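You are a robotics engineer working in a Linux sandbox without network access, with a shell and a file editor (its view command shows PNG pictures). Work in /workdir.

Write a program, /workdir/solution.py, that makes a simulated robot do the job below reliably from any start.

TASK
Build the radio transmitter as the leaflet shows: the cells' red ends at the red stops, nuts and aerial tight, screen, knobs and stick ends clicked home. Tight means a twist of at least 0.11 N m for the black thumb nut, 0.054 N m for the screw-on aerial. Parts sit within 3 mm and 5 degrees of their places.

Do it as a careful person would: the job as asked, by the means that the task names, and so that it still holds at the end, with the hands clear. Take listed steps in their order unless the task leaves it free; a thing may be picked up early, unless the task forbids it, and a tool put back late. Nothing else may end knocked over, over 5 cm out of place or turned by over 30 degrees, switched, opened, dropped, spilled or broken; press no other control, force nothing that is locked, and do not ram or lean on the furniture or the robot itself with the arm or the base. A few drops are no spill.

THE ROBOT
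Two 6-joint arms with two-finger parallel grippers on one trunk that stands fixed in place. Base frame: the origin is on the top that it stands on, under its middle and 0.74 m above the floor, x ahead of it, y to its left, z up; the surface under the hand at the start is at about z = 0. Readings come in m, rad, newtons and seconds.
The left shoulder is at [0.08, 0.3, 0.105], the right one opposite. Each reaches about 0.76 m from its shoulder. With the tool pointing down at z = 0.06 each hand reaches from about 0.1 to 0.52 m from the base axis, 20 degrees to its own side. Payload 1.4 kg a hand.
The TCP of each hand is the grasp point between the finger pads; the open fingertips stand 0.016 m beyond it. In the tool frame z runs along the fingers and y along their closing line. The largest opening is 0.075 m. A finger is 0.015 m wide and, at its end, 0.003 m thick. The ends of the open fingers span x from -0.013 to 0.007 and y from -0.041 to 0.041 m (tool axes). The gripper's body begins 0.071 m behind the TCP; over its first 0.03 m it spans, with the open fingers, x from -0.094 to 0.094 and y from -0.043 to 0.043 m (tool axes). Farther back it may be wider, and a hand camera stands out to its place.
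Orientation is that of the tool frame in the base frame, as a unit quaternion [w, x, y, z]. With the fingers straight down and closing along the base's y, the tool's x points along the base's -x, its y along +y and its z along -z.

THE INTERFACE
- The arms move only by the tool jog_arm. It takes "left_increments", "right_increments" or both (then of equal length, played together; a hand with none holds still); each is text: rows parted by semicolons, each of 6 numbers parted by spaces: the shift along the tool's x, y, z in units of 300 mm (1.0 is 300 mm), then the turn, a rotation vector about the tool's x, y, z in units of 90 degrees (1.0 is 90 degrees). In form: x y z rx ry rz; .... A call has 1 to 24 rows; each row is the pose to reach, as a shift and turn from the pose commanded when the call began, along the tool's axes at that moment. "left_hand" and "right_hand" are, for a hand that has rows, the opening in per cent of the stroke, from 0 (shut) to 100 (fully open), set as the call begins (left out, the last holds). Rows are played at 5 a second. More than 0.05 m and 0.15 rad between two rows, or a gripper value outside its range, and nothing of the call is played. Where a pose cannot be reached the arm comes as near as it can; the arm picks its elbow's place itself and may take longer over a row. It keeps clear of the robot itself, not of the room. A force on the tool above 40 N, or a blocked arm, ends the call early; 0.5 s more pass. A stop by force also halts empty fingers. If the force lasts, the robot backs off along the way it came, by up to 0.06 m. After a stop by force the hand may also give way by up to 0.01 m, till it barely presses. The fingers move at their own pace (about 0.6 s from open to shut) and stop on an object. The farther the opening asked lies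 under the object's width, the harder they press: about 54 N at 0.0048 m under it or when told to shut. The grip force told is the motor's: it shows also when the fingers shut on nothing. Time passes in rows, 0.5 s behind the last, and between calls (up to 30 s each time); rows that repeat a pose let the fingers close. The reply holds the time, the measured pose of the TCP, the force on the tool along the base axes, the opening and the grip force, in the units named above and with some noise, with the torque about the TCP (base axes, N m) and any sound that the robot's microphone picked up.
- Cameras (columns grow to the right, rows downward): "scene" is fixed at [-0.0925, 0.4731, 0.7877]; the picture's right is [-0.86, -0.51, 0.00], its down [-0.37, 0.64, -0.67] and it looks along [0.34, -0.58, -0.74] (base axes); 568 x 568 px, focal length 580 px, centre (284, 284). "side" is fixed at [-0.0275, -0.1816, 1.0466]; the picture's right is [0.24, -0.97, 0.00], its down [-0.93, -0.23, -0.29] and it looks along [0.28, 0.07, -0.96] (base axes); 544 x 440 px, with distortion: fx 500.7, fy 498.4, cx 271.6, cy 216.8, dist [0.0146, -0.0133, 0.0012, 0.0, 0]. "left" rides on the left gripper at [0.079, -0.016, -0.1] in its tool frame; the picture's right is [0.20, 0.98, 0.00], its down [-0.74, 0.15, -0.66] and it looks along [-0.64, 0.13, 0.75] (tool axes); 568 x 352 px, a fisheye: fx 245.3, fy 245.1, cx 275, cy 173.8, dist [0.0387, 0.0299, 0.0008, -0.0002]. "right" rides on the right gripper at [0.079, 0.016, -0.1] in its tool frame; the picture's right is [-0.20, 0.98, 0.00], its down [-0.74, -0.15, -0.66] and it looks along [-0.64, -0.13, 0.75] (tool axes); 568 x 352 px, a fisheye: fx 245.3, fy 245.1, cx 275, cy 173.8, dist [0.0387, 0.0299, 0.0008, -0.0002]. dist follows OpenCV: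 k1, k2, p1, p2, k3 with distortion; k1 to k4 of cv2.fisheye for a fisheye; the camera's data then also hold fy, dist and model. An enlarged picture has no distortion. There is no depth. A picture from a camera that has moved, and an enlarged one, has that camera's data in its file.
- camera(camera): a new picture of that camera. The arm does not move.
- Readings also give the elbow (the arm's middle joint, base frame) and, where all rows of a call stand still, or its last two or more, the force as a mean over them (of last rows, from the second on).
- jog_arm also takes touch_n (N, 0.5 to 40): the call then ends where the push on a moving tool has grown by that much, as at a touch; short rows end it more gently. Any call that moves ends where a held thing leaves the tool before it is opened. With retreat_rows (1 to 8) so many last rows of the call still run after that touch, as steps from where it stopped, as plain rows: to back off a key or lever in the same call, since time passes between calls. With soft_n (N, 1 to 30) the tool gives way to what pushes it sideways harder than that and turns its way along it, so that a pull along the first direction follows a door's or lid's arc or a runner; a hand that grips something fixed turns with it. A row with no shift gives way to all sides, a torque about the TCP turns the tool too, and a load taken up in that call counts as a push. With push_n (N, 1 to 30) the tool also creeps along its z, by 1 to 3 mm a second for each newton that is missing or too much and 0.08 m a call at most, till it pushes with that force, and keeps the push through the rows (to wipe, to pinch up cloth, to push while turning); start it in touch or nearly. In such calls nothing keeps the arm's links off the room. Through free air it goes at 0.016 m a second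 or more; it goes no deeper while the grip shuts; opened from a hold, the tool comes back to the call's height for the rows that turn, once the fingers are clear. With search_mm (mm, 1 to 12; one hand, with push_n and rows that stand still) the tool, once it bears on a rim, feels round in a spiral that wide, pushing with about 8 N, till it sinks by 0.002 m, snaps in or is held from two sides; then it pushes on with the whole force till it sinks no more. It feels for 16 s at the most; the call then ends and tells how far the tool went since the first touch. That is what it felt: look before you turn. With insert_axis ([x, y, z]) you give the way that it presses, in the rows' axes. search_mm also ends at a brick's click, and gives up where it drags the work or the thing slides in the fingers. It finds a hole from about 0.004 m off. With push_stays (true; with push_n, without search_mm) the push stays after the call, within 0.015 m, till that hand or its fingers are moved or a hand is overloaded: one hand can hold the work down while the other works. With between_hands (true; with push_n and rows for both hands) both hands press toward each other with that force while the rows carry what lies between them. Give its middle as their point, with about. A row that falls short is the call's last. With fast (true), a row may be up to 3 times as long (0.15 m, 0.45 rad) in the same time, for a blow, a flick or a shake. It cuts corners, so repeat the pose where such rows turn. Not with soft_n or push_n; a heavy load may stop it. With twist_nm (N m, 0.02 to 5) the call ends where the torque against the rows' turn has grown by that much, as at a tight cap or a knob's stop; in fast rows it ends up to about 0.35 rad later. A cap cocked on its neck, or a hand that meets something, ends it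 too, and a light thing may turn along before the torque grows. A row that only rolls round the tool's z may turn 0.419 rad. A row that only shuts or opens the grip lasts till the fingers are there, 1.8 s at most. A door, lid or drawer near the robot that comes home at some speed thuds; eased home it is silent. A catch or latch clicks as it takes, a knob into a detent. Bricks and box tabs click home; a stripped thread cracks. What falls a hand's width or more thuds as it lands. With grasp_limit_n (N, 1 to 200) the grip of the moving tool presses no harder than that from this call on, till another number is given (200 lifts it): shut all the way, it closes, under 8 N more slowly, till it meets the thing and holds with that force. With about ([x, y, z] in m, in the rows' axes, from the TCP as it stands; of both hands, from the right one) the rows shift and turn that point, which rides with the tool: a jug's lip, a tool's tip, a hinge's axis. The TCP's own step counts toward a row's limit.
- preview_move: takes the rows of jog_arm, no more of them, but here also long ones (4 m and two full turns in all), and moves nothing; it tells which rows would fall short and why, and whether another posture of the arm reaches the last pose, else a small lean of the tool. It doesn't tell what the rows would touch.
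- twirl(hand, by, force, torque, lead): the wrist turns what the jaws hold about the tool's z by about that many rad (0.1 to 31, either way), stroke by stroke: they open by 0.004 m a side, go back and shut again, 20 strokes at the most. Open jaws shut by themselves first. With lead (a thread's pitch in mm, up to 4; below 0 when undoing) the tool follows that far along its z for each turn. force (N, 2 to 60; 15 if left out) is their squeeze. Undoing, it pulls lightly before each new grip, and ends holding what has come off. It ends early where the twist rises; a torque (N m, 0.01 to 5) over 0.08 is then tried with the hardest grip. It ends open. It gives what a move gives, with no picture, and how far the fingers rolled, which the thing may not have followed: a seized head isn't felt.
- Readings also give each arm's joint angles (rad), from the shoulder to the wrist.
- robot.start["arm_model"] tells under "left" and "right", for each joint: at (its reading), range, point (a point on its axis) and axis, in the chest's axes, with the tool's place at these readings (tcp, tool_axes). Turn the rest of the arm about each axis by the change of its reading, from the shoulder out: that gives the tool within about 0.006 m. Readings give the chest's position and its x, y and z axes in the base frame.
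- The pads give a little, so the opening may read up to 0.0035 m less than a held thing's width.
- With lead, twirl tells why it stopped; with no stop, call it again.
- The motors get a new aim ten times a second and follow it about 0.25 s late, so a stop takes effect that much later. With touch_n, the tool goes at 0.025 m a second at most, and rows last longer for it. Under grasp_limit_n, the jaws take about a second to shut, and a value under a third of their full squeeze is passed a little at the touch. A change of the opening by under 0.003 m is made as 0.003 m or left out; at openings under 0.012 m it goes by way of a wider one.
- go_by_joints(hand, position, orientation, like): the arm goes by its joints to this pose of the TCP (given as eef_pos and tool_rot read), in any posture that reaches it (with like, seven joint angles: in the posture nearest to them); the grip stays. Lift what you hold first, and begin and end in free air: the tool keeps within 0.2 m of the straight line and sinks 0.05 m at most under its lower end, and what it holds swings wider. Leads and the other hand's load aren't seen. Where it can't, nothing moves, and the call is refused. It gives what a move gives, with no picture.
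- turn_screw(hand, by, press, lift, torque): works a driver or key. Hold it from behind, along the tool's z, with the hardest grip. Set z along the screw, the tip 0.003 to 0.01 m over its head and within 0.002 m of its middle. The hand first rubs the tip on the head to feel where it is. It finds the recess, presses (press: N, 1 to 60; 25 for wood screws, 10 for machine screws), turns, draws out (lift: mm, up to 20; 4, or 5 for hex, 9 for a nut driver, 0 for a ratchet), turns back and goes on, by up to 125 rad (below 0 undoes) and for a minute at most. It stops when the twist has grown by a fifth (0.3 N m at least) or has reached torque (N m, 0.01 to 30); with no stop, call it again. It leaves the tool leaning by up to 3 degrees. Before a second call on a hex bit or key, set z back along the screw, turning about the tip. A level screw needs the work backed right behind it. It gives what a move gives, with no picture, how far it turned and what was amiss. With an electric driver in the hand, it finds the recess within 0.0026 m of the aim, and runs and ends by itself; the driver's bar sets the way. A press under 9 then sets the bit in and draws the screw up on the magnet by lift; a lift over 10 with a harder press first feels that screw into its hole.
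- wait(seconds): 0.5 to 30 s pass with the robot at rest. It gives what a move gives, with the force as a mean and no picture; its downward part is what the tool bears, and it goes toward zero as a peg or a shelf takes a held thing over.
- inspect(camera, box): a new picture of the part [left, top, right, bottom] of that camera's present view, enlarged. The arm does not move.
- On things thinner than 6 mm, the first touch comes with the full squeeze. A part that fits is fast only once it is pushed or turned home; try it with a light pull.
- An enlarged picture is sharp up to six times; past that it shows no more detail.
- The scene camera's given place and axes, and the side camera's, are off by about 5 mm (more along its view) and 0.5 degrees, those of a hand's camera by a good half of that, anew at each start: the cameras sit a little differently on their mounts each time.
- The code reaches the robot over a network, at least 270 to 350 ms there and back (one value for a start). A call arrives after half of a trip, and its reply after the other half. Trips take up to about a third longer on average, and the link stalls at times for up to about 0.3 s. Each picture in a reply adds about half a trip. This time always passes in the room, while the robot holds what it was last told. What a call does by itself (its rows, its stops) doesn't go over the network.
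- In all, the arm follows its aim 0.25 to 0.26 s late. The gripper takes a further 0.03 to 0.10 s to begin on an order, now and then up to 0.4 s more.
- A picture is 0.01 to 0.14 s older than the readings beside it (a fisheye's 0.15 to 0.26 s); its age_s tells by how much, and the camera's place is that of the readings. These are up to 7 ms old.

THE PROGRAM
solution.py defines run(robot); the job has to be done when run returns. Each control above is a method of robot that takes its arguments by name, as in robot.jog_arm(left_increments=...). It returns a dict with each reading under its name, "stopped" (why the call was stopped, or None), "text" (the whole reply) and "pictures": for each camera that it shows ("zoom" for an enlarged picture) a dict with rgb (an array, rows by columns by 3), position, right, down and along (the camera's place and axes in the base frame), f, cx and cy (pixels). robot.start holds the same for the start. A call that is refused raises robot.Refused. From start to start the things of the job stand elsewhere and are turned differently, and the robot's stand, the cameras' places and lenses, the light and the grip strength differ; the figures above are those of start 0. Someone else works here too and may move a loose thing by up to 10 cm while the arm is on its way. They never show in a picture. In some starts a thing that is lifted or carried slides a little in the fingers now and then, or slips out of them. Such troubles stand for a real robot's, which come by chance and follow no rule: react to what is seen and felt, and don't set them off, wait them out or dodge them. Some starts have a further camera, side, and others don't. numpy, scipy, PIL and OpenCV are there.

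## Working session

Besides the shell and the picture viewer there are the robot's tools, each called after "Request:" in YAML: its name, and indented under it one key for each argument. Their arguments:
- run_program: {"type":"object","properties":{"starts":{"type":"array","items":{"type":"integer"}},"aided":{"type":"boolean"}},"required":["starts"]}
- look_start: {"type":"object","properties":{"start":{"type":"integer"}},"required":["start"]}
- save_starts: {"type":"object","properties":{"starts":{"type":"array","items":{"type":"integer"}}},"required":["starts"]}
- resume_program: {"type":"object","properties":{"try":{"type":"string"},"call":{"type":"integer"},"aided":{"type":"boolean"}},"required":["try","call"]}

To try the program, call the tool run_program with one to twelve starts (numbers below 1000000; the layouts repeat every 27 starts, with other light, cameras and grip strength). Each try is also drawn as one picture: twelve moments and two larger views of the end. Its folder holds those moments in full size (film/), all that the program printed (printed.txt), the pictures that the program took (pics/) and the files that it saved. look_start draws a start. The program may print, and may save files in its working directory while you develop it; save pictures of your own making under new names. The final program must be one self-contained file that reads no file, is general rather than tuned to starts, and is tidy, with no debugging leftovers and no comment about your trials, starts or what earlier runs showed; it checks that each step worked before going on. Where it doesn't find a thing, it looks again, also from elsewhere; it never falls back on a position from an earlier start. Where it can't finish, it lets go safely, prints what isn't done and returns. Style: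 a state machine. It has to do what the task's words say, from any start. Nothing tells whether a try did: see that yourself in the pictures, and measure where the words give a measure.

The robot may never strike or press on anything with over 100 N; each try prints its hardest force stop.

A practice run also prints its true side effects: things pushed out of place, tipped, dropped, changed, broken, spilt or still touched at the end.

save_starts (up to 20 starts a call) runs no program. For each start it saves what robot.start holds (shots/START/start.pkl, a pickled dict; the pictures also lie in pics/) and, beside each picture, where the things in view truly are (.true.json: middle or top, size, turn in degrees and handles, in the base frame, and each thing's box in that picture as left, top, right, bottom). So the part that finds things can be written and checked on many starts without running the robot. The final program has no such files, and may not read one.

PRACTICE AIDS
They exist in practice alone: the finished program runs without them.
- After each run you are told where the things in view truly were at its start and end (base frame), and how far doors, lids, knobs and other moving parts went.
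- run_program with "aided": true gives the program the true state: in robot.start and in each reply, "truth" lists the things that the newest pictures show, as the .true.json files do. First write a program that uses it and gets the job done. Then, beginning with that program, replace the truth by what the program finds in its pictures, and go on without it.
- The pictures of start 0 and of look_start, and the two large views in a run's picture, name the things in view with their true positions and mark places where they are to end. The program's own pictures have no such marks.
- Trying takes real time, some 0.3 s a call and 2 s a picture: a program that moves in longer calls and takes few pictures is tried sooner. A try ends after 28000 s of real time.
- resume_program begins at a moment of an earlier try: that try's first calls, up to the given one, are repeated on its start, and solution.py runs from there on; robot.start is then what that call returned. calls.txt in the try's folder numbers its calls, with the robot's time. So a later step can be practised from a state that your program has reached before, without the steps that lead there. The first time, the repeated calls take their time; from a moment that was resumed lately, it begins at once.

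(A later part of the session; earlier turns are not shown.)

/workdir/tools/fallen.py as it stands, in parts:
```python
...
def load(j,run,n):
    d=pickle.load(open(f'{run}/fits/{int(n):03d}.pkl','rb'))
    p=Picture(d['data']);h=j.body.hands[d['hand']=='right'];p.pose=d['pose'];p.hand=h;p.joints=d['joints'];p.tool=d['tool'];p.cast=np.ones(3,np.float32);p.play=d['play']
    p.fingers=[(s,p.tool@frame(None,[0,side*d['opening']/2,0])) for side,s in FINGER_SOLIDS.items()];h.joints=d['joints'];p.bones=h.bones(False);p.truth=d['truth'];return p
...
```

```bash
cd /workdir; cat src/z_dev.py | head -150; awk '$1>=100' runs/031_start281/log.txt | grep -i 'work\|back shell\|face shell' | cut -c1-150 | head -70
```

```text
# ================================================================ development only
import os, resource, pickle, time, traceback
SC = np.array([1e3, 1e3, 1e3, 57.3, 57.3, 57.3])
np.set_printoptions(precision=2, suppress=True, linewidth=200)
DEV = dict(n=0, t0=time.time(), log=open('log.txt', 'w'), job=None, calls=0, pics=[])
def note(*a):
    j = DEV['job']
    print('%4d %6.1f' % (DEV['calls'], j.body.reply['time_s'] if j else 0), *[round(x, 3) if isinstance(x, float) else x for x in a], file=DEV['log'], flush=True)
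def _wrap(owner, name):
    def deco(f):
        old = owner[name] if isinstance(owner, dict) else getattr(owner, name)
        new = lambda *a, **k: f(old, *a, **k)
        new.__name__ = name
        owner.__setitem__(name, new) if isinstance(owner, dict) else setattr(owner, name, new)
    return deco
@_wrap(Body, 'call')
def _(old, self, control, **k):
    DEV['calls'] += 1
    try: r = old(self, control, **k)
    except Exception as e:
        note('REFUSED', control, str(e)[:200]); raise
    h = k.get('hand') or ('left' if 'left_increments' in k else 'right')
    extra = {a: b for a, b in k.items() if 'increments' not in a}
    if r['stopped'] or 'out of reach' in r['text'] or 'heard' in r['text'] or extra.get(h + '_hand') == 0 and 'twist_nm' not in extra:
        txt = ' | '.join(l for l in r['text'].split('\n') if not l.startswith(('left', 'right', 'chest', 'time_s', 'truth', 'stops so far')))
        note('  ', control, h, extra, 'F', r[h + '_force'], 'T', r[h + '_torque'][2], 'op', r[h + '_opening'], r[h + '_grip_force'], 'STOP' if r['stopped'] else '', txt[:420])
    return r
@_wrap(Hand, 'glide')
def _(old, self, pose, *a, **k):
    d = gap(pose, self.pose); r = old(self, pose, *a, **k); note('   glide', (d * SC)[:3], 'left', gap(pose, self.pose) * SC); return r
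@_wrap(Hand, 'take_aim')
def _(old, self):
    if self.aim is None: note('   take_aim', self.name, 'sag', np.degrees(self.sag))
    return old(self)
@_wrap(Hand, 'travel')
def _(old, self, way, *a, **k):
    r = old(self, way, *a, **k); note('   travel', self.name, len(way), 'q', self.joints, 'left', gap(self.arm.links(way[-1], self.play)[6, 0], self.pose) * SC); return r
def _flush():
    p = DEV.get('pic')
    if p is not None:
        os.makedirs('fits', exist_ok=True)
        im = (255 * (p.rgb / 255.) ** .75).astype(np.uint8); rec = []
        for (shape, fit), col in zip(p.drawn.values(), ((0, 255, 0), (255, 0, 255), (255, 255, 0), (0, 255, 255)) * 20):
            rec.append((shape.name, fit.pose, fit.score, fit.picture_pose))
            if hasattr(fit, 'outline'):
                keep = p.pose; p.pose = fit.picture_pose
                for u, v in np.clip(np.rint(fit.outline.drawn(fit.pose)[0]), 0, p.size - 1).astype(int): im[v, u] = col
                p.pose = keep
        cv2.imwrite('fits/%03d.jpg' % p.number, im[..., ::-1], [1, 92])
        pickle.dump(dict(data=p.data, hand=p.hand.name, joints=p.joints, play=p.play, pose=p.pose, tool=p.tool, opening=p.opening, fits=rec, state=p.state, truth=p.truth, mount=p.hand.arm.mount, errors=p.hand.arm.errors), open('fits/%03d.pkl' % p.number, 'wb'))
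    DEV['pic'] = None
@_wrap(Picture, '__init__')
def _(old, self, data):
    old(self, data); self.data = data; self.drawn = {}
@_wrap(Hand, 'picture')
def _(old, self, *a, **k):
    _flush(); DEV['calls'] += 1; DEV['n'] += 1
    p = DEV['pic'] = old(self, *a, **k); p.number = DEV['n']; p.opening = self.opening; p.state = DEV.get('state'); p.truth = DEV.get('truth'); return p
@_wrap(Body, 'overview')
def _(old, self, *a):
    DEV['calls'] += 1; return old(self, *a)
@_wrap(Fit, '__init__')
def _(old, self, picture, shape, *a, **k):
    old(self, picture, shape, *a, **k); self.picture_pose = picture.pose
    if id(shape) not in picture.drawn or picture.drawn[id(shape)][1].score < self.score: picture.drawn[id(shape)] = shape, self
Shape.name = '?'
for _k in list(globals().values()):
    if isinstance(_k, Kind): _k.shape.name = _k.name
@_wrap(globals(), 'trim_camera')
def _(old, hand):
    m = hand.arm.mount; r = old(hand); note('trim', hand.name, DEV['pic'].drawn[id(FINGER_RIMS)][1].score, gap(hand.arm.mount, m) * SC); return r
@_wrap(Sight, 'locate')
def _(old, self, picture, thing, *a, **k):
    b = thing.pose; r = old(self, picture, thing, *a, **k); f = picture.drawn[id(thing.shape)][1]; r_ = r; r = bool(r)
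    note(' pic', picture.number, 'locate', thing.kind.name, r, f.score, f.count, 'moved', gap(thing.pose, b) * SC, 'z %.1f tilt %.2f' % (thing.pose[2, 3] * 1e3, np.degrees(np.arccos(min(thing.pose[2, 2], 1))))); return r_
@_wrap(Sight, 'weigh_load')
def _(old, self, picture, *a, **k):
    h = picture.hand; b = h.anchor; r = old(self, picture, *a, **k)
    note(' pic', picture.number, 'load', h.load.kind.name, r, picture.drawn[id(h.load.shape)][1].score, 'off', gap(h.in_hand, b) * SC, 'SLID' if h.anchor is not b else ''); return r
@_wrap(Planner, 'transfer')
def _(old, self, thing, goals, *a, **k):
    t = time.process_time(); r = old(self, thing, goals, *a, **k)
    note('plan', thing.kind.name, thing.middle, len(goals), '%.1fs' % (time.process_time() - t), r[0] and [(s.hand.name, s.grip.lean, 'rough' * s.grip.rough, round(s.grip.width * 1e3), round(s.opening * 1e3), round(float(s.cost), 2), s.part[:3, 3]) for s in r]); return r
@_wrap(globals(), 'find')
def _(old, pictures, kind, known, chart, sway, least, *a):
    t = time.process_time(); r = old(pictures, kind, known, chart, sway, .5, *a)
    note('find', kind.name, len(pictures), '%.1fs' % (time.process_time() - t), *['%.2f %s z%.1f' % (w, x.middle[:2].round(3).tolist(), x.pose[2, 2]) for w, x in r[:4]]); return [x for x in r if x[0] > least]
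@_wrap(globals(), 'find_fallen')
def _(old, pictures, kind, *a):
    t = time.process_time(); r = old(pictures, kind, *a)
    note('fallen', kind.name, len(pictures), '%.1fs' % (time.process_time() - t), r[0], *([r[1].middle * 1e3, r[1].pose[:3, 2]] if r[1] else [])); return r
@_wrap(globals(), 'merit')
def _(old, *a):
    r = old(*a)
    if DEV['state'][0] == 'approach': note('merit', r)
    return r
@_wrap(Job, 'sweep')
def _(old, self, *a):
    r = old(self, *a); c = self.chart; note('sweep', [p.number for p in r], 'wall', float(c.wall))
    cv2.imwrite('chart%03d.png' % DEV['n'], np.dstack([c.puzzling * 255, c.bare * 90, np.clip(c.room[::4, ::4] * 900, 0, 255)]).astype(np.uint8)[::-1, ::-1]); return r
class _Robot:
    def __init__(s, r): s.r = r
    def __getattr__(s, n):
        f = getattr(s.r, n)
        if n not in ('camera', 'inspect', 'preview_move'): return f
        def g(**k):
            r = f(**k)
            if n == 'preview_move': DEV['preview'] = r['text']
            else: DEV['truth'] = r.get('truth')
            return r
        return g
for _n in 'wake calibrate survey search recover track choose reconsider approach grasp reroute put_aside set_down carry align retry insert push start_thread run_down tighten check withdraw'.split():
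    def _state(old, self, _n=_n):
        DEV['job'] = self
        if _n == 'wake' and 'first' in DEV: return DEV['first'](self)
        DEV['state'] = _n, self.steps[0].kind.name if self.steps else ''
        note('==', *DEV['state'], 'pat %.2f real %.0f cpu %.0f mem %d' % (self.patience, time.time() - DEV['t0'], time.process_time(), resource.getrusage(0).ru_maxrss / 1e3), *(['h %.1f' % (self.height * 1e3)] if _n in ('push', 'start_thread', 'check', 'retry') else []))
        if _n == 'choose': _checkpoint(self)
        if DEV.get('stop', lambda j, s: 0)(self, _n) or os.path.exists('/workdir/stop.txt') or time.time() - DEV['t0'] > DEV.get('limit', 6000): return None
        return DEV.get(_n, old)(self)
    _wrap(Job, _n)(_state)
@_wrap(Hand, 'press')
def _(old, self, force, *a):
    r = old(self, force, *a)
    if force: note('   press', force, gap(self.pose, DEV['job'].over_seat(0)) * SC)
    return r
@_wrap(Hand, 'reaches')
def _(old, self, *a):
    r = old(self, *a); DEV['calls'] += 1
    if not r: note('   ORACLE bars', self.name, a[0][:3, 3], 'from', self.joints, 'to', self.joints_to(a[0]), 'other', self.body.other(self).joints, DEV.get('preview', '').replace('\n', ' ')[:330])
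    return r
@_wrap(Hand, 'stroke')
def _(old, self, path, *a, **k):
    q = self.joints[5]; r = old(self, path, *a, **k); note('   stroke', len(path), 'by %.2f' % (self.joints[5] - q), 'left', gap(self.arm.links(path[-1], self.play)[6, 0], self.pose) * SC); return r
@_wrap(Job, 'go')
def _(old, self, hand, pose, *a):
    r = old(self, hand, pose, *a)
    if not r: note('   NOGO', hand.name, pose[:3, 3])
    return r
@_wrap(Sight, 'refine')
def _(old, self, picture, thing, *a):
    r = old(self, picture, thing, *a); note('   guide', thing.kind.name, r.score, r.count, gap(r.pose, thing.pose) * SC); return r
@_wrap(globals(), 'match')
def _(old, picture, shape, poses, *a):
    r = old(picture, shape, poses, *a)
    if DEV['state'][0] == 'check' and shape is DEV['job'].thing.shape: note('   seated?', shape.name, r.score, gap(r.pose, poses[0]) * SC)
    return r
def _checkpoint(j):
 111  250.2  pic 44 locate back shell True 0.72 700 moved [ 0.45  0.13  0.03 -0.09 -0.04  0.21] z 0.0 tilt 0.10
 114  253.4  pic 45 locate back shell True 0.73 700 moved [-1.17 -1.01  0.09 -0.02 -0.05 -0.2 ] z 0.1 tilt 0.05
 117  256.3  pic 46 locate back shell True 0.725 700 moved [-0.26 -0.16  0.03 -0.06  0.01 -0.12] z 0.0 tilt 0.06
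 128  269.9  pic 47 locate back shell True 0.728 700 moved [ 0.11 -0.1  -0.01 -0.04 -0.02 -0.05] z -0.0 tilt 0.04
 142  295.2  pic 50 locate back shell True 0.715 700 moved [ 1.33  2.23 -0.02 -0.   -0.12  0.3 ] z -0.0 tilt 0.12
 144  297.5  pic 51 locate back shell True 0.67 700 moved [ 0.21  0.56 -0.14  0.02 -0.07 -0.1 ] z -0.1 tilt 0.07
 160  318.3  pic 52 locate back shell True 0.697 700 moved [-0.63 -0.08  0.05  0.02 -0.01  0.12] z 0.0 tilt 0.03
 172  334.7  pic 55 locate back shell True 0.77 573 moved [ 0.76 -0.56  0.02  0.06 -0.02 -0.09] z 0.0 tilt 0.07
 175  337.9  pic 56 locate back shell True 0.662 484 moved [-0.43  0.87 -0.13  0.02 -0.04 -0.05] z -0.1 tilt 0.05
 177  339.6  pic 57 locate back shell True 0.655 505 moved [ 0.48  0.35  0.01 -0.   -0.06  0.03] z 0.0 tilt 0.06
 201  370.9  pic 62 locate back shell True 0.782 582 moved [-0.52 -0.92 -0.09  0.04 -0.05  0.15] z -0.1 tilt 0.06
 204  374.0  pic 63 locate back shell True 0.648 504 moved [-0.03  0.79  0.01  0.02 -0.01 -0.18] z 0.0 tilt 0.02
 216  387.8  pic 64 locate back shell True 0.737 690 moved [-0.39 -0.57  0.04  0.05 -0.04  0.04] z 0.0 tilt 0.06
 255  461.2  pic 71 locate back shell True 0.719 402 moved [-0.34 -1.95  0.12 -0.04  0.05 -0.21] z 0.1 tilt 0.07
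 257  463.3  pic 72 locate back shell True 0.706 389 moved [ 0.21  0.06 -0.01  0.04  0.11  0.11] z -0.0 tilt 0.11
 264  471.1  pic 73 locate back shell True 0.696 364 moved [ 0.1   0.2  -0.09  0.03 -0.04 -0.  ] z -0.1 tilt 0.05
 274  483.4  pic 74 locate back shell True 0.716 585 moved [-0.75 -1.25  0.05  0.02  0.   -0.15] z 0.0 tilt 0.02
 287  507.1  pic 77 locate back shell True 0.731 700 moved [1.66 2.47 0.04 0.03 0.   0.01] z 0.0 tilt 0.03
 291  511.3  pic 78 locate back shell True 0.693 403 moved [ 0.31  0.32 -0.22 -0.05 -0.01  0.17] z -0.2 tilt 0.05
 293  513.0  pic 79 locate back shell True 0.705 409 moved [ 0.29  0.   -0.1  -0.02 -0.    0.04] z -0.1 tilt 0.02
 301  522.3  pic 80 locate back shell True 0.713 361 moved [-0.16 -0.23 -0.05  0.02 -0.01  0.06] z -0.1 tilt 0.02
 310  533.5  pic 81 locate back shell True 0.719 700 moved [-0.3   0.03 -0.03  0.03 -0.07 -0.12] z -0.0 tilt 0.07
 322  550.7  pic 84 locate back shell True 0.774 700 moved [-1.35 -0.35  0.02 -0.04 -0.01  0.23] z 0.0 tilt 0.04
 324  553.0  pic 85 locate back shell True 0.681 459 moved [ 0.84  0.61  0.02 -0.04 -0.03 -0.12] z 0.0 tilt 0.05
 336  568.2  pic 86 locate back shell True 0.764 560 moved [-0.47  0.02  0.1  -0.   -0.02 -0.15] z 0.1 tilt 0.02
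 349  589.4  pic 89 locate back shell True 0.734 700 moved [ 1.23 -0.88 -0.05 -0.03  0.    0.12] z -0.1 tilt 0.03
 353  593.7  pic 90 locate back shell True 0.594 282 moved [ 0.78  0.75 -0.05 -0.   -0.04 -0.21] z -0.1 tilt 0.04
 356  596.4  pic 91 locate back shell True 0.625 300 moved [-0.07  0.34 -0.13 -0.06  0.02  0.01] z -0.1 tilt 0.06
 362  603.2  pic 92 locate back shell True 0.599 299 moved [-0.61 -0.36 -0.23 -0.07 -0.    0.11] z -0.2 tilt 0.07
 374  618.6  pic 93 locate back shell True 0.715 543 moved [ 0.04  0.16 -0.2  -0.03  0.01  0.12] z -0.2 tilt 0.03
 387  639.7  pic 96 locate back shell True 0.717 381 moved [-3.47 -1.35 -0.42  0.1   0.   -0.73] z -0.4 tilt 0.10
 391  644.0  pic 97 locate back shell True 0.688 311 moved [ 1.11 -0.4  -0.13 -0.03 -0.03  0.55] z -0.1 tilt 0.04
 403  658.7  pic 98 locate back shell True 0.668 551 moved [ 0.11  0.31 -0.02  0.08  0.02  0.16] z -0.0 tilt 0.08
 427  683.3  pic 101 locate back shell True 0.715 630 moved [-0.18 -0.67  0.02 -0.02 -0.05 -0.05] z 0.0 tilt 0.05
 429  685.7  pic 102 locate back shell True 0.722 280 moved [ 0.12 -0.15 -0.08 -0.01  0.05 -0.2 ] z -0.1 tilt 0.05
 440  699.6  pic 103 locate back shell True 0.753 462 moved [-0.08 -0.26 -0.21 -0.02  0.01  0.19] z -0.2 tilt 0.02
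 440  699.6 == choose face shell pat 1.00 real 883 cpu 73 mem 338
 440  699.6 plan face shell [0.41 0.2  0.02] 7 0.0s [('left', -20, '', 12, 26, 0.11, array([0.41, 0.2 , 0.  ])), ('left', -20, '', 12, 26, 0.16, array
 440  699.6 == approach face shell pat 0.97 real 884 cpu 73 mem 338
 445  706.1  pic 104 locate face shell True 0.893 700 moved [ 0.25 -0.47 -0.01 -0.03 -0.06 -0.18] z -0.0 tilt 0.07
 445  706.1 == grasp face shell pat 0.97 real 893 cpu 74 mem 338
 451  714.5  pic 105 load face shell True 0.881 off [ 0.05 -0.1  -0.25  0.18  0.   -0.19] 
 451  714.5 == carry face shell pat 0.97 real 901 cpu 74 mem 338
 453  717.6  pic 106 locate back shell True 0.716 700 moved [ 0.75  1.44  0.13 -0.03  0.    0.02] z 0.1 tilt 0.03
 455  720.6  pic 107 load face shell True 0.877 off [ 0.12 -0.1  -0.28  0.17  0.08 -0.23] 
 455  720.6 == align face shell pat 0.97 real 909 cpu 74 mem 339
 459  724.3  pic 108 load face shell True 0.89 off [ 0.14 -0.1  -0.34  0.17  0.06 -0.26] 
 462  726.8  pic 109 load face shell True 0.894 off [ 0.13 -0.1  -0.35  0.16  0.07 -0.28] 
 464  728.3  pic 110 load face shell True 0.903 off [ 0.12 -0.1  -0.32  0.15  0.05 -0.29] 
 464  728.3 == insert face shell pat 0.97 real 922 cpu 75 mem 339
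 471  737.9 == check face shell pat 0.97 real 937 cpu 75 mem 339 h 0.9
 475  742.1  pic 111 locate back shell True 0.797 95 moved [ 0.15 -0.   -0.35  0.   -0.03 -0.23] z -0.4 tilt 0.03
 475  742.1    seated? face shell 0.841 [-0.68  0.44  0.78  0.01 -0.11  0.35]
 489  764.5  pic 114 locate face shell True 0.717 218 moved [ 1.32  0.63 -0.14  0.19 -0.14  0.29] z 18.1 tilt 0.24
 489  764.5    guide back shell 0.64 95 [-0.65 -0.45 -0.01 -0.09 -0.08 -0.71]
 491  766.3  pic 115 locate face shell True 0.722 198 moved [-0.44  0.69  0.41  0.19  0.03 -0.04] z 18.6 tilt 0.20
 491  766.3    guide back shell 0.752 55 [ 0.21 -0.28  0.01  0.01  0.04  0.5 ]
 550  965.0  pic 116 locate face shell True 0.727 391 moved [-1.29  0.43 -0.14 -0.01 -0.06 -1.24] z 18.1 tilt 0.06
 564  986.4  pic 117 locate face shell True 0.777 370 moved [ 0.4  -0.69 -0.03 -0.17 -0.02 -0.16] z 18.2 tilt 0.17
 576 1005.6  pic 120 locate face shell True 0.785 227 moved [-0.14  0.5   0.17 -0.08 -0.12  0.14] z 18.4 tilt 0.14
 576 1005.6    guide back shell 0.568 148 [ 0.23  0.73  0.01 -0.01  0.02  0.15]
 578 1007.3  pic 121 locate face shell True 0.756 180 moved [ 0.84  0.44 -0.23 -0.14  0.05  0.01] z 18.0 tilt 0.15
 578 1007.3    guide back shell 0.595 108 [-0.32  0.04  0.01 -0.01 -0.02  0.01]
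 619 1174.0  pic 122 locate face shell True 0.837 357 moved [-0.23 -0.68  0.12 -0.07 -0.08  0.14] z 18.3 tilt 0.11
 633 1193.8  pic 123 locate face shell True 0.84 412 moved [-0.31 -0.61  0.04 -0.06 -0.1  -0.05] z 18.2 tilt 0.11
 667 1247.6  pic 130 locate face shell True 0.803 120 moved [-1.26  0.02 -0.2  -0.14 -0.04  0.19] z 18.0 tilt 0.14
 671 1251.3  pic 131 locate face shell True 0.776 115 moved [-0.54  0.11 -0.12 -0.08 -0.12 -0.13] z 18.1 tilt 0.14
 674 1253.9  pic 132 locate face shell True 0.77 112 moved [ 0.55 -0.15 -0.19 -0.08 -0.09  0.08] z 18.0 tilt 0.12
 689 1272.9  pic 133 locate face shell True 0.719 337 moved [-0.11 -0.17 -0.15  0.08 -0.14 -0.56] z 18.0 tilt 0.17
 702 1295.9  pic 136 locate face shell True 0.708 153 moved [ 2.11  0.81  0.29 -0.06  0.09  0.59] z 18.5 tilt 0.11
```

```bash
cd /workdir; awk '$1>=940' runs/031_start281/log.txt | grep -v 'glide\|travel\|take_aim\|ORACLE' | cut -c1-200 | tail -60; ls runs/031_start281 runs/031_start281/film
```

```text
 942 1669.5    press 2.5 [-0.4   0.82  2.78  0.22  0.18  0.05]
 942 1669.5 == start_thread aerial pat 0.92 real 2424 cpu 103 mem 347 h 2.8
 942 1669.5 == run_down aerial pat 0.92 real 2425 cpu 103 mem 347
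 943 1678.3    stroke 23 by 3.00 left [-0.67  0.23 -1.14 -0.28  0.24 -0.46]
 944 1681.8    stroke 11 by -2.30 left [-0.2   0.05  0.61 -0.03  0.25  0.02]
 946 1691.4    stroke 23 by 3.01 left [-0.89 -0.58  1.52 -0.05  0.32 -0.23]
 947 1695.2    stroke 13 by -3.01 left [-1.27 -1.76  1.03  0.09  0.02 -0.15]
 949 1704.5    stroke 23 by 3.01 left [-0.31  0.01  1.93  0.13  0.02  0.02]
 950 1708.3    stroke 13 by -3.01 left [-1.43  0.51  0.25  0.07  0.19  0.11]
 952 1717.2    stroke 23 by 3.01 left [-0.07 -0.93  0.84 -0.34  0.13 -0.41]
 953 1721.0    stroke 13 by -3.00 left [-1.   -1.04  0.38 -0.19  0.23  0.01]
 955 1732.0    stroke 23 by 3.01 left [-0.93  0.39  2.13 -0.    0.01 -0.15]
 956 1735.8    stroke 13 by -3.01 left [-1.61 -0.62  0.61  0.1   0.03 -0.15]
 958 1745.5    stroke 23 by 3.01 left [-0.5  -0.34  1.65 -0.18  0.15 -0.24]
 959 1749.1    stroke 13 by -3.01 left [-1.51 -0.71 -0.43 -0.06  0.01 -0.15]
 961 1759.2    stroke 23 by 3.01 left [-0.08 -0.28  0.76 -0.04  0.16 -0.14]
 962 1763.0    stroke 13 by -3.01 left [-0.29 -1.15  0.05 -0.17  0.07  0.1 ]
 964 1771.9    stroke 23 by 3.01 left [-0.1   0.35  0.91  0.06  0.09 -0.23]
 965 1775.7    stroke 13 by -3.01 left [-1.52 -0.49 -0.37 -0.1   0.16  0.26]
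 967 1785.4    stroke 23 by 3.00 left [-0.5  -0.01  0.71 -0.16 -0.01 -0.24]
 968 1789.0    stroke 13 by -3.01 left [-1.1  -0.62 -0.48 -0.09  0.16  0.01]
 970 1799.9    stroke 23 by 3.01 left [-0.27 -0.55  0.34 -0.09 -0.08 -0.15]
 971 1803.7    stroke 13 by -3.01 left [-1.8  -0.39 -0.43  0.06  0.18  0.27]
 973 1812.7    stroke 23 by 3.00 left [-1.19 -0.29  0.61 -0.05 -0.24 -0.25]
 974 1816.5    stroke 13 by -3.01 left [-1.3  -0.72 -0.38 -0.09  0.16  0.01]
 975 1824.3    jog_arm right {'twist_nm': 0.072, 'right_hand': 0.0} F [-1.8, -1.8, 0.0] T 0.07 op 0.015 59.8 STOP stopped in row 21 (right hand): the torque grew by the amount asked; the commanded pos
 975 1824.3    stroke 23 by 2.31 left [  0.42   0.55  -0.37   0.18   0.4  -40.45]
 975 1824.3 == tighten aerial pat 0.92 real 2726 cpu 103 mem 347
 977 1828.1    stroke 8 by -1.54 left [-0.16 -1.23  0.87  0.09 -0.18 -0.26]
 978 1828.1  pic 181 locate face shell True 0.651 310 moved [-0.87  0.03  0.15  0.08 -0.    0.29] z 18.3 tilt 0.08
 979 1830.2    stroke 2 by -0.00 left [-0.32 -1.16  0.79 -0.09  0.05 -0.03]
 980 1831.8    jog_arm right {'right_hand': 0.0} F [0.9, 1.0, 0.8] T -0.02 op 0.015 60.2  
 981 1833.4    press 8 [ -1.86   3.1   -0.28   1.07  -0.12 -88.36]
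 982 1834.9    jog_arm right {'twist_nm': 0.12, 'right_hand': 0.0} F [0.1, 0.0, 0.2] T 0.02 op 0.015 60.0 STOP stopped in row 4 (right hand): the torque grew by the amount asked; the commanded pose is
 982 1834.9    stroke 20 by 0.00 left [ -1.15   0.02   0.39   0.04   0.15 -39.62]
 984 1837.6    stroke 2 by -0.01 left [-0.34 -0.52  0.43 -0.12 -0.1  -0.04]
 985 1839.2    jog_arm right {'right_hand': 0.0} F [1.8, 1.5, 0.1] T -0.01 op 0.015 60.2  
 986 1840.9    press 8 [ -1.37   2.65  -0.37   0.79  -0.18 -88.29]
 987 1842.4    jog_arm right {'twist_nm': 0.12, 'right_hand': 0.0} F [0.4, 0.6, 0.4] T 0.08 op 0.015 59.9 STOP stopped in row 4 (right hand): the torque grew by the amount asked; the commanded pose is
 987 1842.4    stroke 20 by 0.02 left [ -1.34   0.28   0.41   0.13   0.16 -38.85]
 987 1842.4 == check aerial pat 0.92 real 2764 cpu 103 mem 347 h 0.5
 992 1847.5  pic 182 locate face shell True 0.701 340 moved [ 0.29 -0.7   0.28  0.03 -0.04 -0.18] z 18.5 tilt 0.05
 992 1847.5    seated? aerial 0.83 [ 0.99  1.07 -1.91  0.03 -0.22  0.31]
 992 1847.5 == choose  pat 1.00 real 2776 cpu 104 mem 347
 992 1847.5 == withdraw  pat 1.00 real 2776 cpu 104 mem 347
 993 1852.0 end real 2782 cpu 104
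runs/031_start281:
calls.txt
chart034.png
chart041.png
ck
film
film.png
fits
log.txt
pics
printed.txt
solution.py

runs/031_start281/film:
00_0s.png
01_48s.png
02_103s.png
03_162s.png
04_283s.png
05_437s.png
06_674s.png
07_879s.png
08_1088s.png
09_1277s.png
10_1577s.png
11_1852s.png
```

```bash
cd /workdir; awk '$1<=112' runs/031_start281/log.txt | grep 'back shell\|== ' | cut -c1-150; cat runs/031_start281/printed.txt | cut -c1-600 | head; python - <<'E'
import pickle,glob
for f in ['runs/031_start281/fits/044.pkl','runs/031_start281/fits/103.pkl','runs/031_start281/fits/114.pkl','runs/031_start281/fits/182.pkl']:
    d=pickle.load(open(f,'rb'))
    import numpy as np
    for n,p,s,_ in d['fits']:
        if 'shell' in n: print(f,n,p[:3,3].round(4),np.degrees(np.arctan2(p[1,0],p[0,0])).round(1))
E
```

```text
   0    0.0 == wake board pat 1.00 real 0 cpu 2 mem 160
   8    7.3 find back shell 4 2.2s 0.82 [0.307, -0.058] z1.0
   8    7.3 == calibrate board pat 1.00 real 17 cpu 4 mem 228
  11   15.9  pic 2 locate back shell True 0.767 700 moved [ 4.05 12.68  0.02  0.32  0.09 -1.46] z 0.0 tilt 0.33
  19   37.8  pic 5 locate back shell True 0.792 700 moved [-1.9   0.28  0.   -0.01  0.04  0.13] z 0.0 tilt 0.04
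  24   49.9  pic 7 locate back shell True 0.765 700 moved [ 0.96 -0.5  -0.07 -0.11 -0.02 -0.22] z -0.1 tilt 0.11
  28   60.2  pic 9 locate back shell True 0.77 700 moved [-0.51  0.11  0.15 -0.02 -0.02  0.03] z 0.1 tilt 0.03
  35   80.3  pic 12 locate back shell True 0.817 700 moved [ 0.88  0.02 -0.05 -0.01 -0.03  0.01] z -0.1 tilt 0.03
  38   88.9  pic 13 locate back shell True 0.774 700 moved [-0.88  1.03 -0.28 -0.01 -0.07 -0.1 ] z -0.3 tilt 0.07
  41   96.5  pic 14 locate back shell True 0.808 700 moved [ 0.66  0.18 -0.41 -0.21  0.12 -0.02] z -0.4 tilt 0.24
  47  106.9  pic 17 locate back shell True 0.742 700 moved [-0.27 -0.02 -0.22 -0.04  0.    0.03] z -0.2 tilt 0.04
  50  116.1  pic 18 locate back shell True 0.771 700 moved [ 0.7  -0.65 -0.37  0.12 -0.07  0.05] z -0.4 tilt 0.14
  50  116.1 == survey board pat 1.00 real 147 cpu 14 mem 279
  99  229.1 == choose board pat 1.00 real 320 cpu 39 mem 307
  99  229.1 == approach board pat 0.97 real 320 cpu 39 mem 307
 104  237.5 == grasp board pat 0.97 real 328 cpu 40 mem 307
 109  245.4 == carry board pat 0.97 real 336 cpu 40 mem 307
 111  250.2  pic 44 locate back shell True 0.72 700 moved [ 0.45  0.13  0.03 -0.09 -0.04  0.21] z 0.0 tilt 0.10
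 111  250.2 == align board pat 0.97 real 343 cpu 40 mem 307
runs/031_start281/fits/044.pkl back shell [ 3.112e-01 -4.980e-02  3.000e-04] -89.5
runs/031_start281/fits/103.pkl back shell [ 3.096e-01 -5.080e-02 -2.000e-04] -89.7
runs/031_start281/fits/114.pkl face shell [ 0.3113 -0.0487  0.0181] -89.6
runs/031_start281/fits/114.pkl back shell [ 3.112e-01 -4.910e-02 -1.000e-04] -90.4
runs/031_start281/fits/182.pkl face shell [ 0.3104 -0.0491  0.0185] -90.7
```

View /workdir/runs/031_start281/film.png

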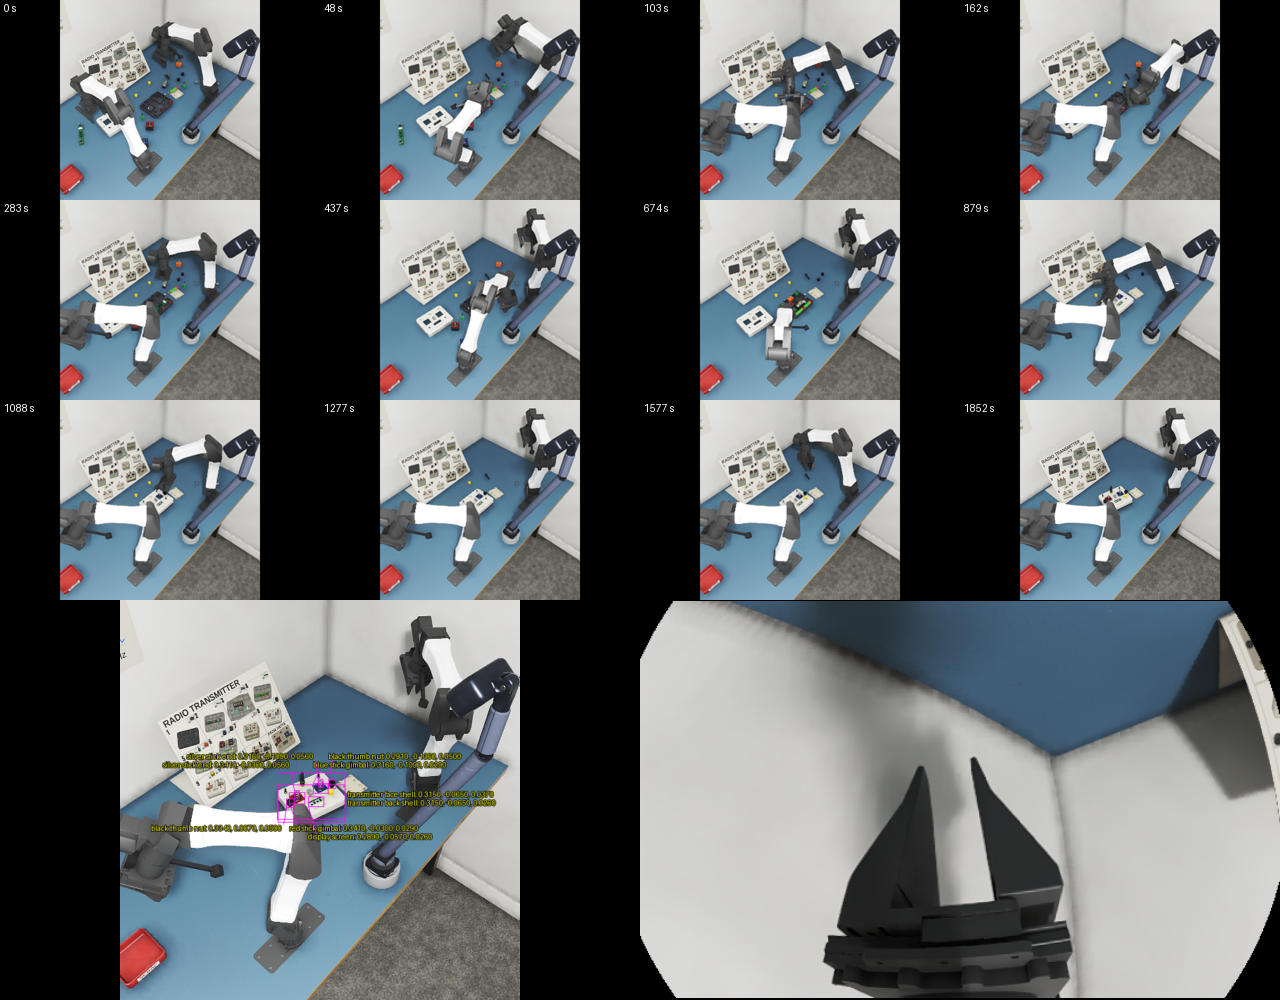

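```bash
cd /workdir; tail -8 runs/031_start281/log.txt | cut -c1-250; tail -6 runs/031_start281/calls.txt | cut -c1-1500; cat src/h_plan.py
```

```text
 987 1842.4    take_aim right sag [-0.04 -0.16  0.23  0.02  0.01 -0.05]
 991 1847.5    glide [ 0.  0. 30.] left [-0.02 -0.42  0.95  0.05 -0.09 -0.02]
 992 1847.5  pic 182 locate face shell True 0.701 340 moved [ 0.29 -0.7   0.28  0.03 -0.04 -0.18] z 18.5 tilt 0.05
 992 1847.5    seated? aerial 0.83 [ 0.99  1.07 -1.91  0.03 -0.22  0.31]
 992 1847.5 == choose  pat 1.00 real 2776 cpu 104 mem 347
 992 1847.5 == withdraw  pat 1.00 real 2776 cpu 104 mem 347
 993 1852.0    travel right 1 q [-0.7  -0.2   1.64  1.25  0.01  0.01] left [-0.27  0.61 -1.61  0.33 -0.02  0.43]
 993 1852.0 end real 2782 cpu 104
988 1843.4 s go_by_joints
989 1844.7 s jog_arm
990 1845.7 s jog_arm
991 1847.5 s jog_arm
992 1847.8 s inspect
993 1852.0 s jog_arm


# ---------------------------------------------------------------- choosing grips, places and ways

LIFT = 0.045


class Stance:
    """A hand at a part: the grip, the part's pose as it is held, the opening round it, and how awkward it all is."""

    def __init__(self, hand, grip, part, opening, cost):
        self.hand, self.grip, self.part, self.opening, self.cost = hand, grip, part, opening, cost
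        self.tool = part @ grip.pose
        self.away = -self.tool[:3, 2] if grip.rough else UP


class Planner:
    """Answers questions of reach and room for one state of the table; barred lists stances that have failed."""

    def __init__(self, hands, relief, barred=()):
        self.hands, self.relief, self.barred = hands, relief, barred

    @staticmethod
    def bones(frames):
        """Points along the arm from the middle of the upper arm to the motor that stands out from the wrist."""
        shoulder, elbow, wrist, neck = (frames[link, :, :3, 3] for link in (1, 2, 3, 4))
        bend = elbow + frames[2, :, :3, 0] * FOREARM[0] + frames[2, :, :3, 2] * 0.06
        motor = neck - frames[3, :, :3, 0] * WRIST_MOTOR
        return np.stack([(shoulder + elbow) / 2, elbow, bend, (2 * bend + wrist) / 3, (bend + 2 * wrist) / 3, wrist, neck, motor], 1)

    @staticmethod
    def own_room(frames, body):
        """How far the points of the hand are from the middle of the arm's own upper arm."""
        shoulder, upper = frames[1, :, None, :3, 3], frames[1, :, None, :3, 2]
        along = np.clip(((body - shoulder) * upper).sum(2, keepdims=True), 0, UPPER_ARM)
        return norm(body - shoulder - along * upper).min(1)

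    def arm_room(self, frames):
        return self.relief.over(self.relief.wide, self.bones(frames)) - 0.045

    def elbow_room(self, frames, body):
        """How far the points of the hand keep outside the zone round the robot that its controller may forbid."""
        feet = [norm(body - hand.foot + 0.01 * UP).min(1) for hand in self.hands]
        return np.minimum(self.own_room(frames, body) - 0.048, np.min(feet, 0) - 0.066)

    def opening_at(self, hand, tool, grip):
        """The opening that leaves the hand most room at that pose, and a cost for how little that is."""
        relief, width, best = self.relief, grip.width, (None, np.inf)
        frames = hand.arm.links(hand.arm.joints(tool))
        for spare in (10 * MM, 7 * MM) if grip.rough else (14 * MM, 8 * MM, 4 * MM):
            opening = min(width + spare, STROKE)
            body = carry(tool, HAND_BODY.at(opening))
            ends = carry(tool, np.vstack([FINGER_ENDS.at(between) for between in (width, (width + opening) / 2, opening + MM)]))
            if relief.over(relief.exact, ends) > 0.2 * MM and relief.over(relief.fine, body) > 2 * MM and self.arm_room(frames)[0] > 0:
                elbow_room = self.elbow_room(frames, np.vstack([body[::3], ends[::40]])[None])[0]
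                headroom = relief.over(relief.coarse, body)
                cost = (25 * (14 * MM - spare) + 0.4 * (relief.over(relief.fine, ends) < 0.2 * MM)
                        + 0.6 * (headroom < 5 * MM) + 70 * max(0.015 - elbow_room, 0))
                if elbow_room > -0.015 and headroom > -0.04:
                    best = min(best, (opening, cost), key=lambda pair: pair[1])
            if best[1] < 0.2:
                break
        return best

    def is_barred(self, hand, tool):
        return any(stance.hand is hand and norm(gap(stance.tool, tool) * [1, 1, 1, 0.04, 0.04, 0.04]) < 6 * MM for stance in self.barred)

    def stances(self, kind, grips, pose, lift, most_lean=52 * DEG, least_room=0.06, push=0.0):
        """For each hand and grip, the best stance at a part from which it can be lifted that far and given that push."""
        found, parts = {}, kind.spins(pose)
        tools = parts[None] @ np.array([grip.pose for grip in grips])[:, None]
        leans = np.arccos(np.clip(-tools[..., 2, 2], -1, 1))
        raised = tools.copy()
        raised[..., 2, 3] += lift
        for hand in self.hands:
            joints = hand.arm.joints(np.stack([tools, raised]).reshape(-1, 4, 4)).reshape((2,) + leans.shape + (6,))
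            room = hand.arm.room(joints).min(0)
            costs = 0.3 * leans + 0.06 * np.abs(joints[0, ..., 5]) + 4 * np.maximum(0.3 - room, 0)
            if push:
                strain = strain_for(joints[0].reshape(-1, 6), -push * UP).reshape(joints[0].shape)
                costs += 30 * np.maximum(0.04 - joint_room(joints[0] + strain), 0)
            costs[(room < least_room) | (leans > most_lean) | (np.abs(tools[..., 2, 1]) > 0.3)] = np.inf
            for number, grip in enumerate(grips):
                best = None
                for spin in np.argsort(costs[number]):
                    cost = costs[number, spin] + grip.cost
                    if cost >= (best.cost if best else np.inf):
                        break
                    opening, tightness = self.opening_at(hand, tools[number, spin], grip)
                    if cost + tightness < (best.cost if best else np.inf) and not self.is_barred(hand, tools[number, spin]):
                        best = Stance(hand, grip, parts[spin], opening, cost + tightness)
                if best:
                    found[hand, grip] = best
        return found

    def granted(self, stances, most=None):
        """The easiest of the stances; of those near an arm's foot, only such as the robot's controller allows."""
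        allowed = ((key, stance) for key, stance in sorted(stances.items(), key=lambda item: item[1].cost)
                   if min(norm((stance.tool[:3, 3] - hand.foot)[:2]) for hand in self.hands) > 0.16 or stance.hand.reaches(stance.tool))
        return dict(itertools.islice(allowed, most))

    def free_spots(self, radius, count):
        """Well-spread points within easy reach that have that much bare table round them."""
        bare = cv2.distanceTransform((self.relief.coarse[::2, ::2] < 2 * MM).astype(np.uint8), cv2.DIST_L2, 5) * 4 * MM
        points = np.stack(np.indices(bare.shape), 2) * 4 * MM + Relief.CORNER
        reach = np.array([norm(points - hand.foot[:2]) for hand in self.hands])
        merit = (np.minimum(bare, radius + 0.05) - 0.3 * np.maximum(np.abs(reach - 0.29).min(0) - 0.05, 0)
                 - 0.2 * np.maximum(reach.max(0) - 0.38, 0))
        merit[(bare < radius) | (points[..., 0] < 0.1) | (reach.min(0) > 0.46)] = -np.inf
        spots = []
        while len(spots) < count and merit.max() > -np.inf:
            spots.append(points[np.unravel_index(merit.argmax(), merit.shape)])
            merit[norm(points - spots[-1]) < 0.06] = -np.inf
        return spots

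    def transfer(self, thing, goals):
        """The stances to take and to leave a part with, on the easiest way to one of the goal stances."""
        kind, pose = thing.kind, thing.rested
        here = self.granted(self.stances(kind, kind.grips, pose, LIFT))
        ways = {key: (stance.cost, stance) for key, stance in goals.items()}

        def easiest():
            return min(((here[key].cost + ways[key][0], here[key], ways[key][1]) for key in here if key in ways),
                       key=lambda way: way[0], default=(np.inf, None, None))

        if easiest()[0] > 1.8 and goals:
            grips = kind.grips
            if abs(pose[2, 2]) < 0.7 and kind.rough_grips and min([9] + [stance.cost for stance in here.values()]) > 1.2:
                here.update(self.granted(self.stances(kind, kind.rough_grips, pose, LIFT), 8))
                grips = grips + list({grip: None for _, grip in here if grip.rough})
            stops = self.stops(thing, grips)
            for stop in stops * 4:
                onward = [stance.cost + ways[key][0] for key, stance in stop.items() if key in ways and not stance.grip.rough]
                for key, stance in stop.items() if onward else ():
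                    cost = min(onward) + stance.cost + 1
                    if cost < ways.get(key, (np.inf,))[0]:
                        ways[key] = cost, stance
        return easiest()[1:]

    def stops(self, thing, grips):
        """The stances at places on the table where the part could be set down on its way."""
        kind = thing.kind
        rests = [rest for rest in kind.stances if rest is kind.stances[0] or thing.pose[2, 2] < 0.7 and abs(rest[2, 2]) < 0.7]
        stops = []
        for spot in self.free_spots(kind.size / 2 + 8 * MM, 9):
            for rest in rests:
                lying = abs(rest[2, 2]) < 0.7
                for yaw in np.arange(0, 360 if lying else 360 / (kind.turns or 8), 45) * DEG:
                    stops.append(self.stances(kind, grips if lying else kind.grips, frame(rot_z(yaw), [*spot, 0]) @ rest, LIFT,
                                              least_room=0.16))
        return stops

    def leeway(self, hand, path, opening, margin):
        """How much room the arm and its load have to spare at rows of joint angles; below zero it isn't enough."""
        frames = hand.arm.links(path)
        points = [HAND_BODY.at(opening)[::2], HAND_ROUGH.at(opening)]
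        if hand.load:
            points.append(carry(hand.in_hand, hand.load.shape.points[::12]))
        points = np.vstack(points) @ frames[6, :, :3, :3].transpose(0, 2, 1) + frames[6, :, None, :3, 3]
        other = hand.body.other(hand)
        theirs = np.vstack([self.bones(other.arm.links(other.joints))[0], carry(other.pose, HAND_BODY.at(other.opening)[::16]),
                            carry(other.pose, HAND_ROUGH.at(other.opening)[::16])])
        apart = cKDTree(theirs).query(np.concatenate([points[:, ::8], self.bones(frames)], 1), distance_upper_bound=0.1)[0].min(1)
        return np.min([self.relief.over(self.relief.coarse, points) - margin, self.arm_room(frames),
                       self.elbow_room(frames, points[:, ::3]) + 0.018 - 2 * min(margin, 0.01), apart - 0.06,
                       0.2 * (hand.arm.room(path) - 0.02)], 0)

    def turning(self, hand, part, grip, opening):
        """The postures of the longest clear stroke that turns a part clockwise about its axis, through the present one."""
        angles = np.arange(-30, 31) * 0.14
        path, lifted = (hand.arm.joints(np.array([part @ frame(rot_z(-angle), height * UP) @ grip.pose for angle in angles]), hand.play)
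                        for height in (0, 0.022))
        frames = hand.arm.links(path)
        body = HAND_BODY.at(opening) @ frames[6, :, :3, :3].transpose(0, 2, 1) + frames[6, :, None, :3, 3]
        room = np.min([self.relief.over(self.relief.fine, body), self.arm_room(frames), self.elbow_room(frames, body[:, ::3]) - 5 * MM], 0)
        clear = ((room >= min(room[30], 0)) & (hand.arm.room(path) > 0.035) & (hand.arm.room(lifted) > 0)
                 & (np.abs(path[:, 5] - path[30, 5] - angles) < 1.5))
        before, after = (np.logical_and.accumulate(side).sum() for side in (clear[29::-1], clear[31:]))
        return path[30 - before:31 + after]

    def raised(self, hand, pose, opening, margin, away=UP):
        """The joint angles on the way straight up from a pose till the hand is clear, or as clear as it gets."""
        path = hand.arm.joints(np.array([shifted(pose, height * away) for height in np.arange(0, 0.13, 0.01)]))
        path = path[:max(np.logical_and.accumulate(hand.arm.room(path) > 0.03).sum(), 1)]
        return list(path[:np.minimum(self.leeway(hand, path, opening, margin), 0).argmax() + 1])

    def passable(self, hand, path, opening, margin):
        """Whether a path is clear, once it has left a tight place in which it may begin."""
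        leeway = np.minimum(self.leeway(hand, path, opening, margin), 0)
        return leeway[-1] == 0 and (leeway >= np.maximum.accumulate(leeway) - 2 * MM).all()

    def route(self, hand, pose, opening):
        """Waypoints from where the hand is to a pose: up, across by the joints, and down."""
        for margin in (0.02, 0.01, 4 * MM):
            up, down = self.raised(hand, hand.pose, opening, margin), self.raised(hand, pose, opening, margin)[::-1]
            start, end = up[-1], down[0]
            for via in self.detours(start, end) if self.passable(hand, end[None], opening, margin) else ():
                corners = [start] + via + [end]
                path = np.vstack([np.linspace(a, b, int(np.abs(b - a).sum() / 0.06) + 2) for a, b in zip(corners, corners[1:])])
                if all(self.passable(hand, part, opening, margin) for part in (np.vstack([path[::5], end]), path)):
                    return up[2:-1:2] + up[1:][-1:] + via + down[:-1:2] + down[-1:]
        return None

    @staticmethod
    def detours(start, end):
        yield []
        for lift in (0.15, 0.3, 0.5):
            yield [(start + end) / 2 - [0, lift, 0, 0, 0, 0]]
            yield [joints - [0, lift, 0, 0, 0, 0] for joints in (start, end)]
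        for folded in ([0.1, 1.5, 1.2, 0], [-0.1, 1.7, 1.3, 0], [0.3, 1.1, 1.3, 0], [-0.4, 2.0, 1.0, 0]):
            for roll in ((start[5], end[5]), (start[5], start[5]), (end[5], end[5]), (0, 0)):
                yield [np.r_[joints[0], folded, turn] for joints, turn in zip((start, end), roll)]
        chance = np.random.default_rng(0)
        for _ in range(40):
            yield [(start + end) / 2 + chance.normal(0, [0.3, 0.3, 0.3, 0.3, 0.4, 0.7]) - [0, 0.25, 0, 0, 0, 0]]
```

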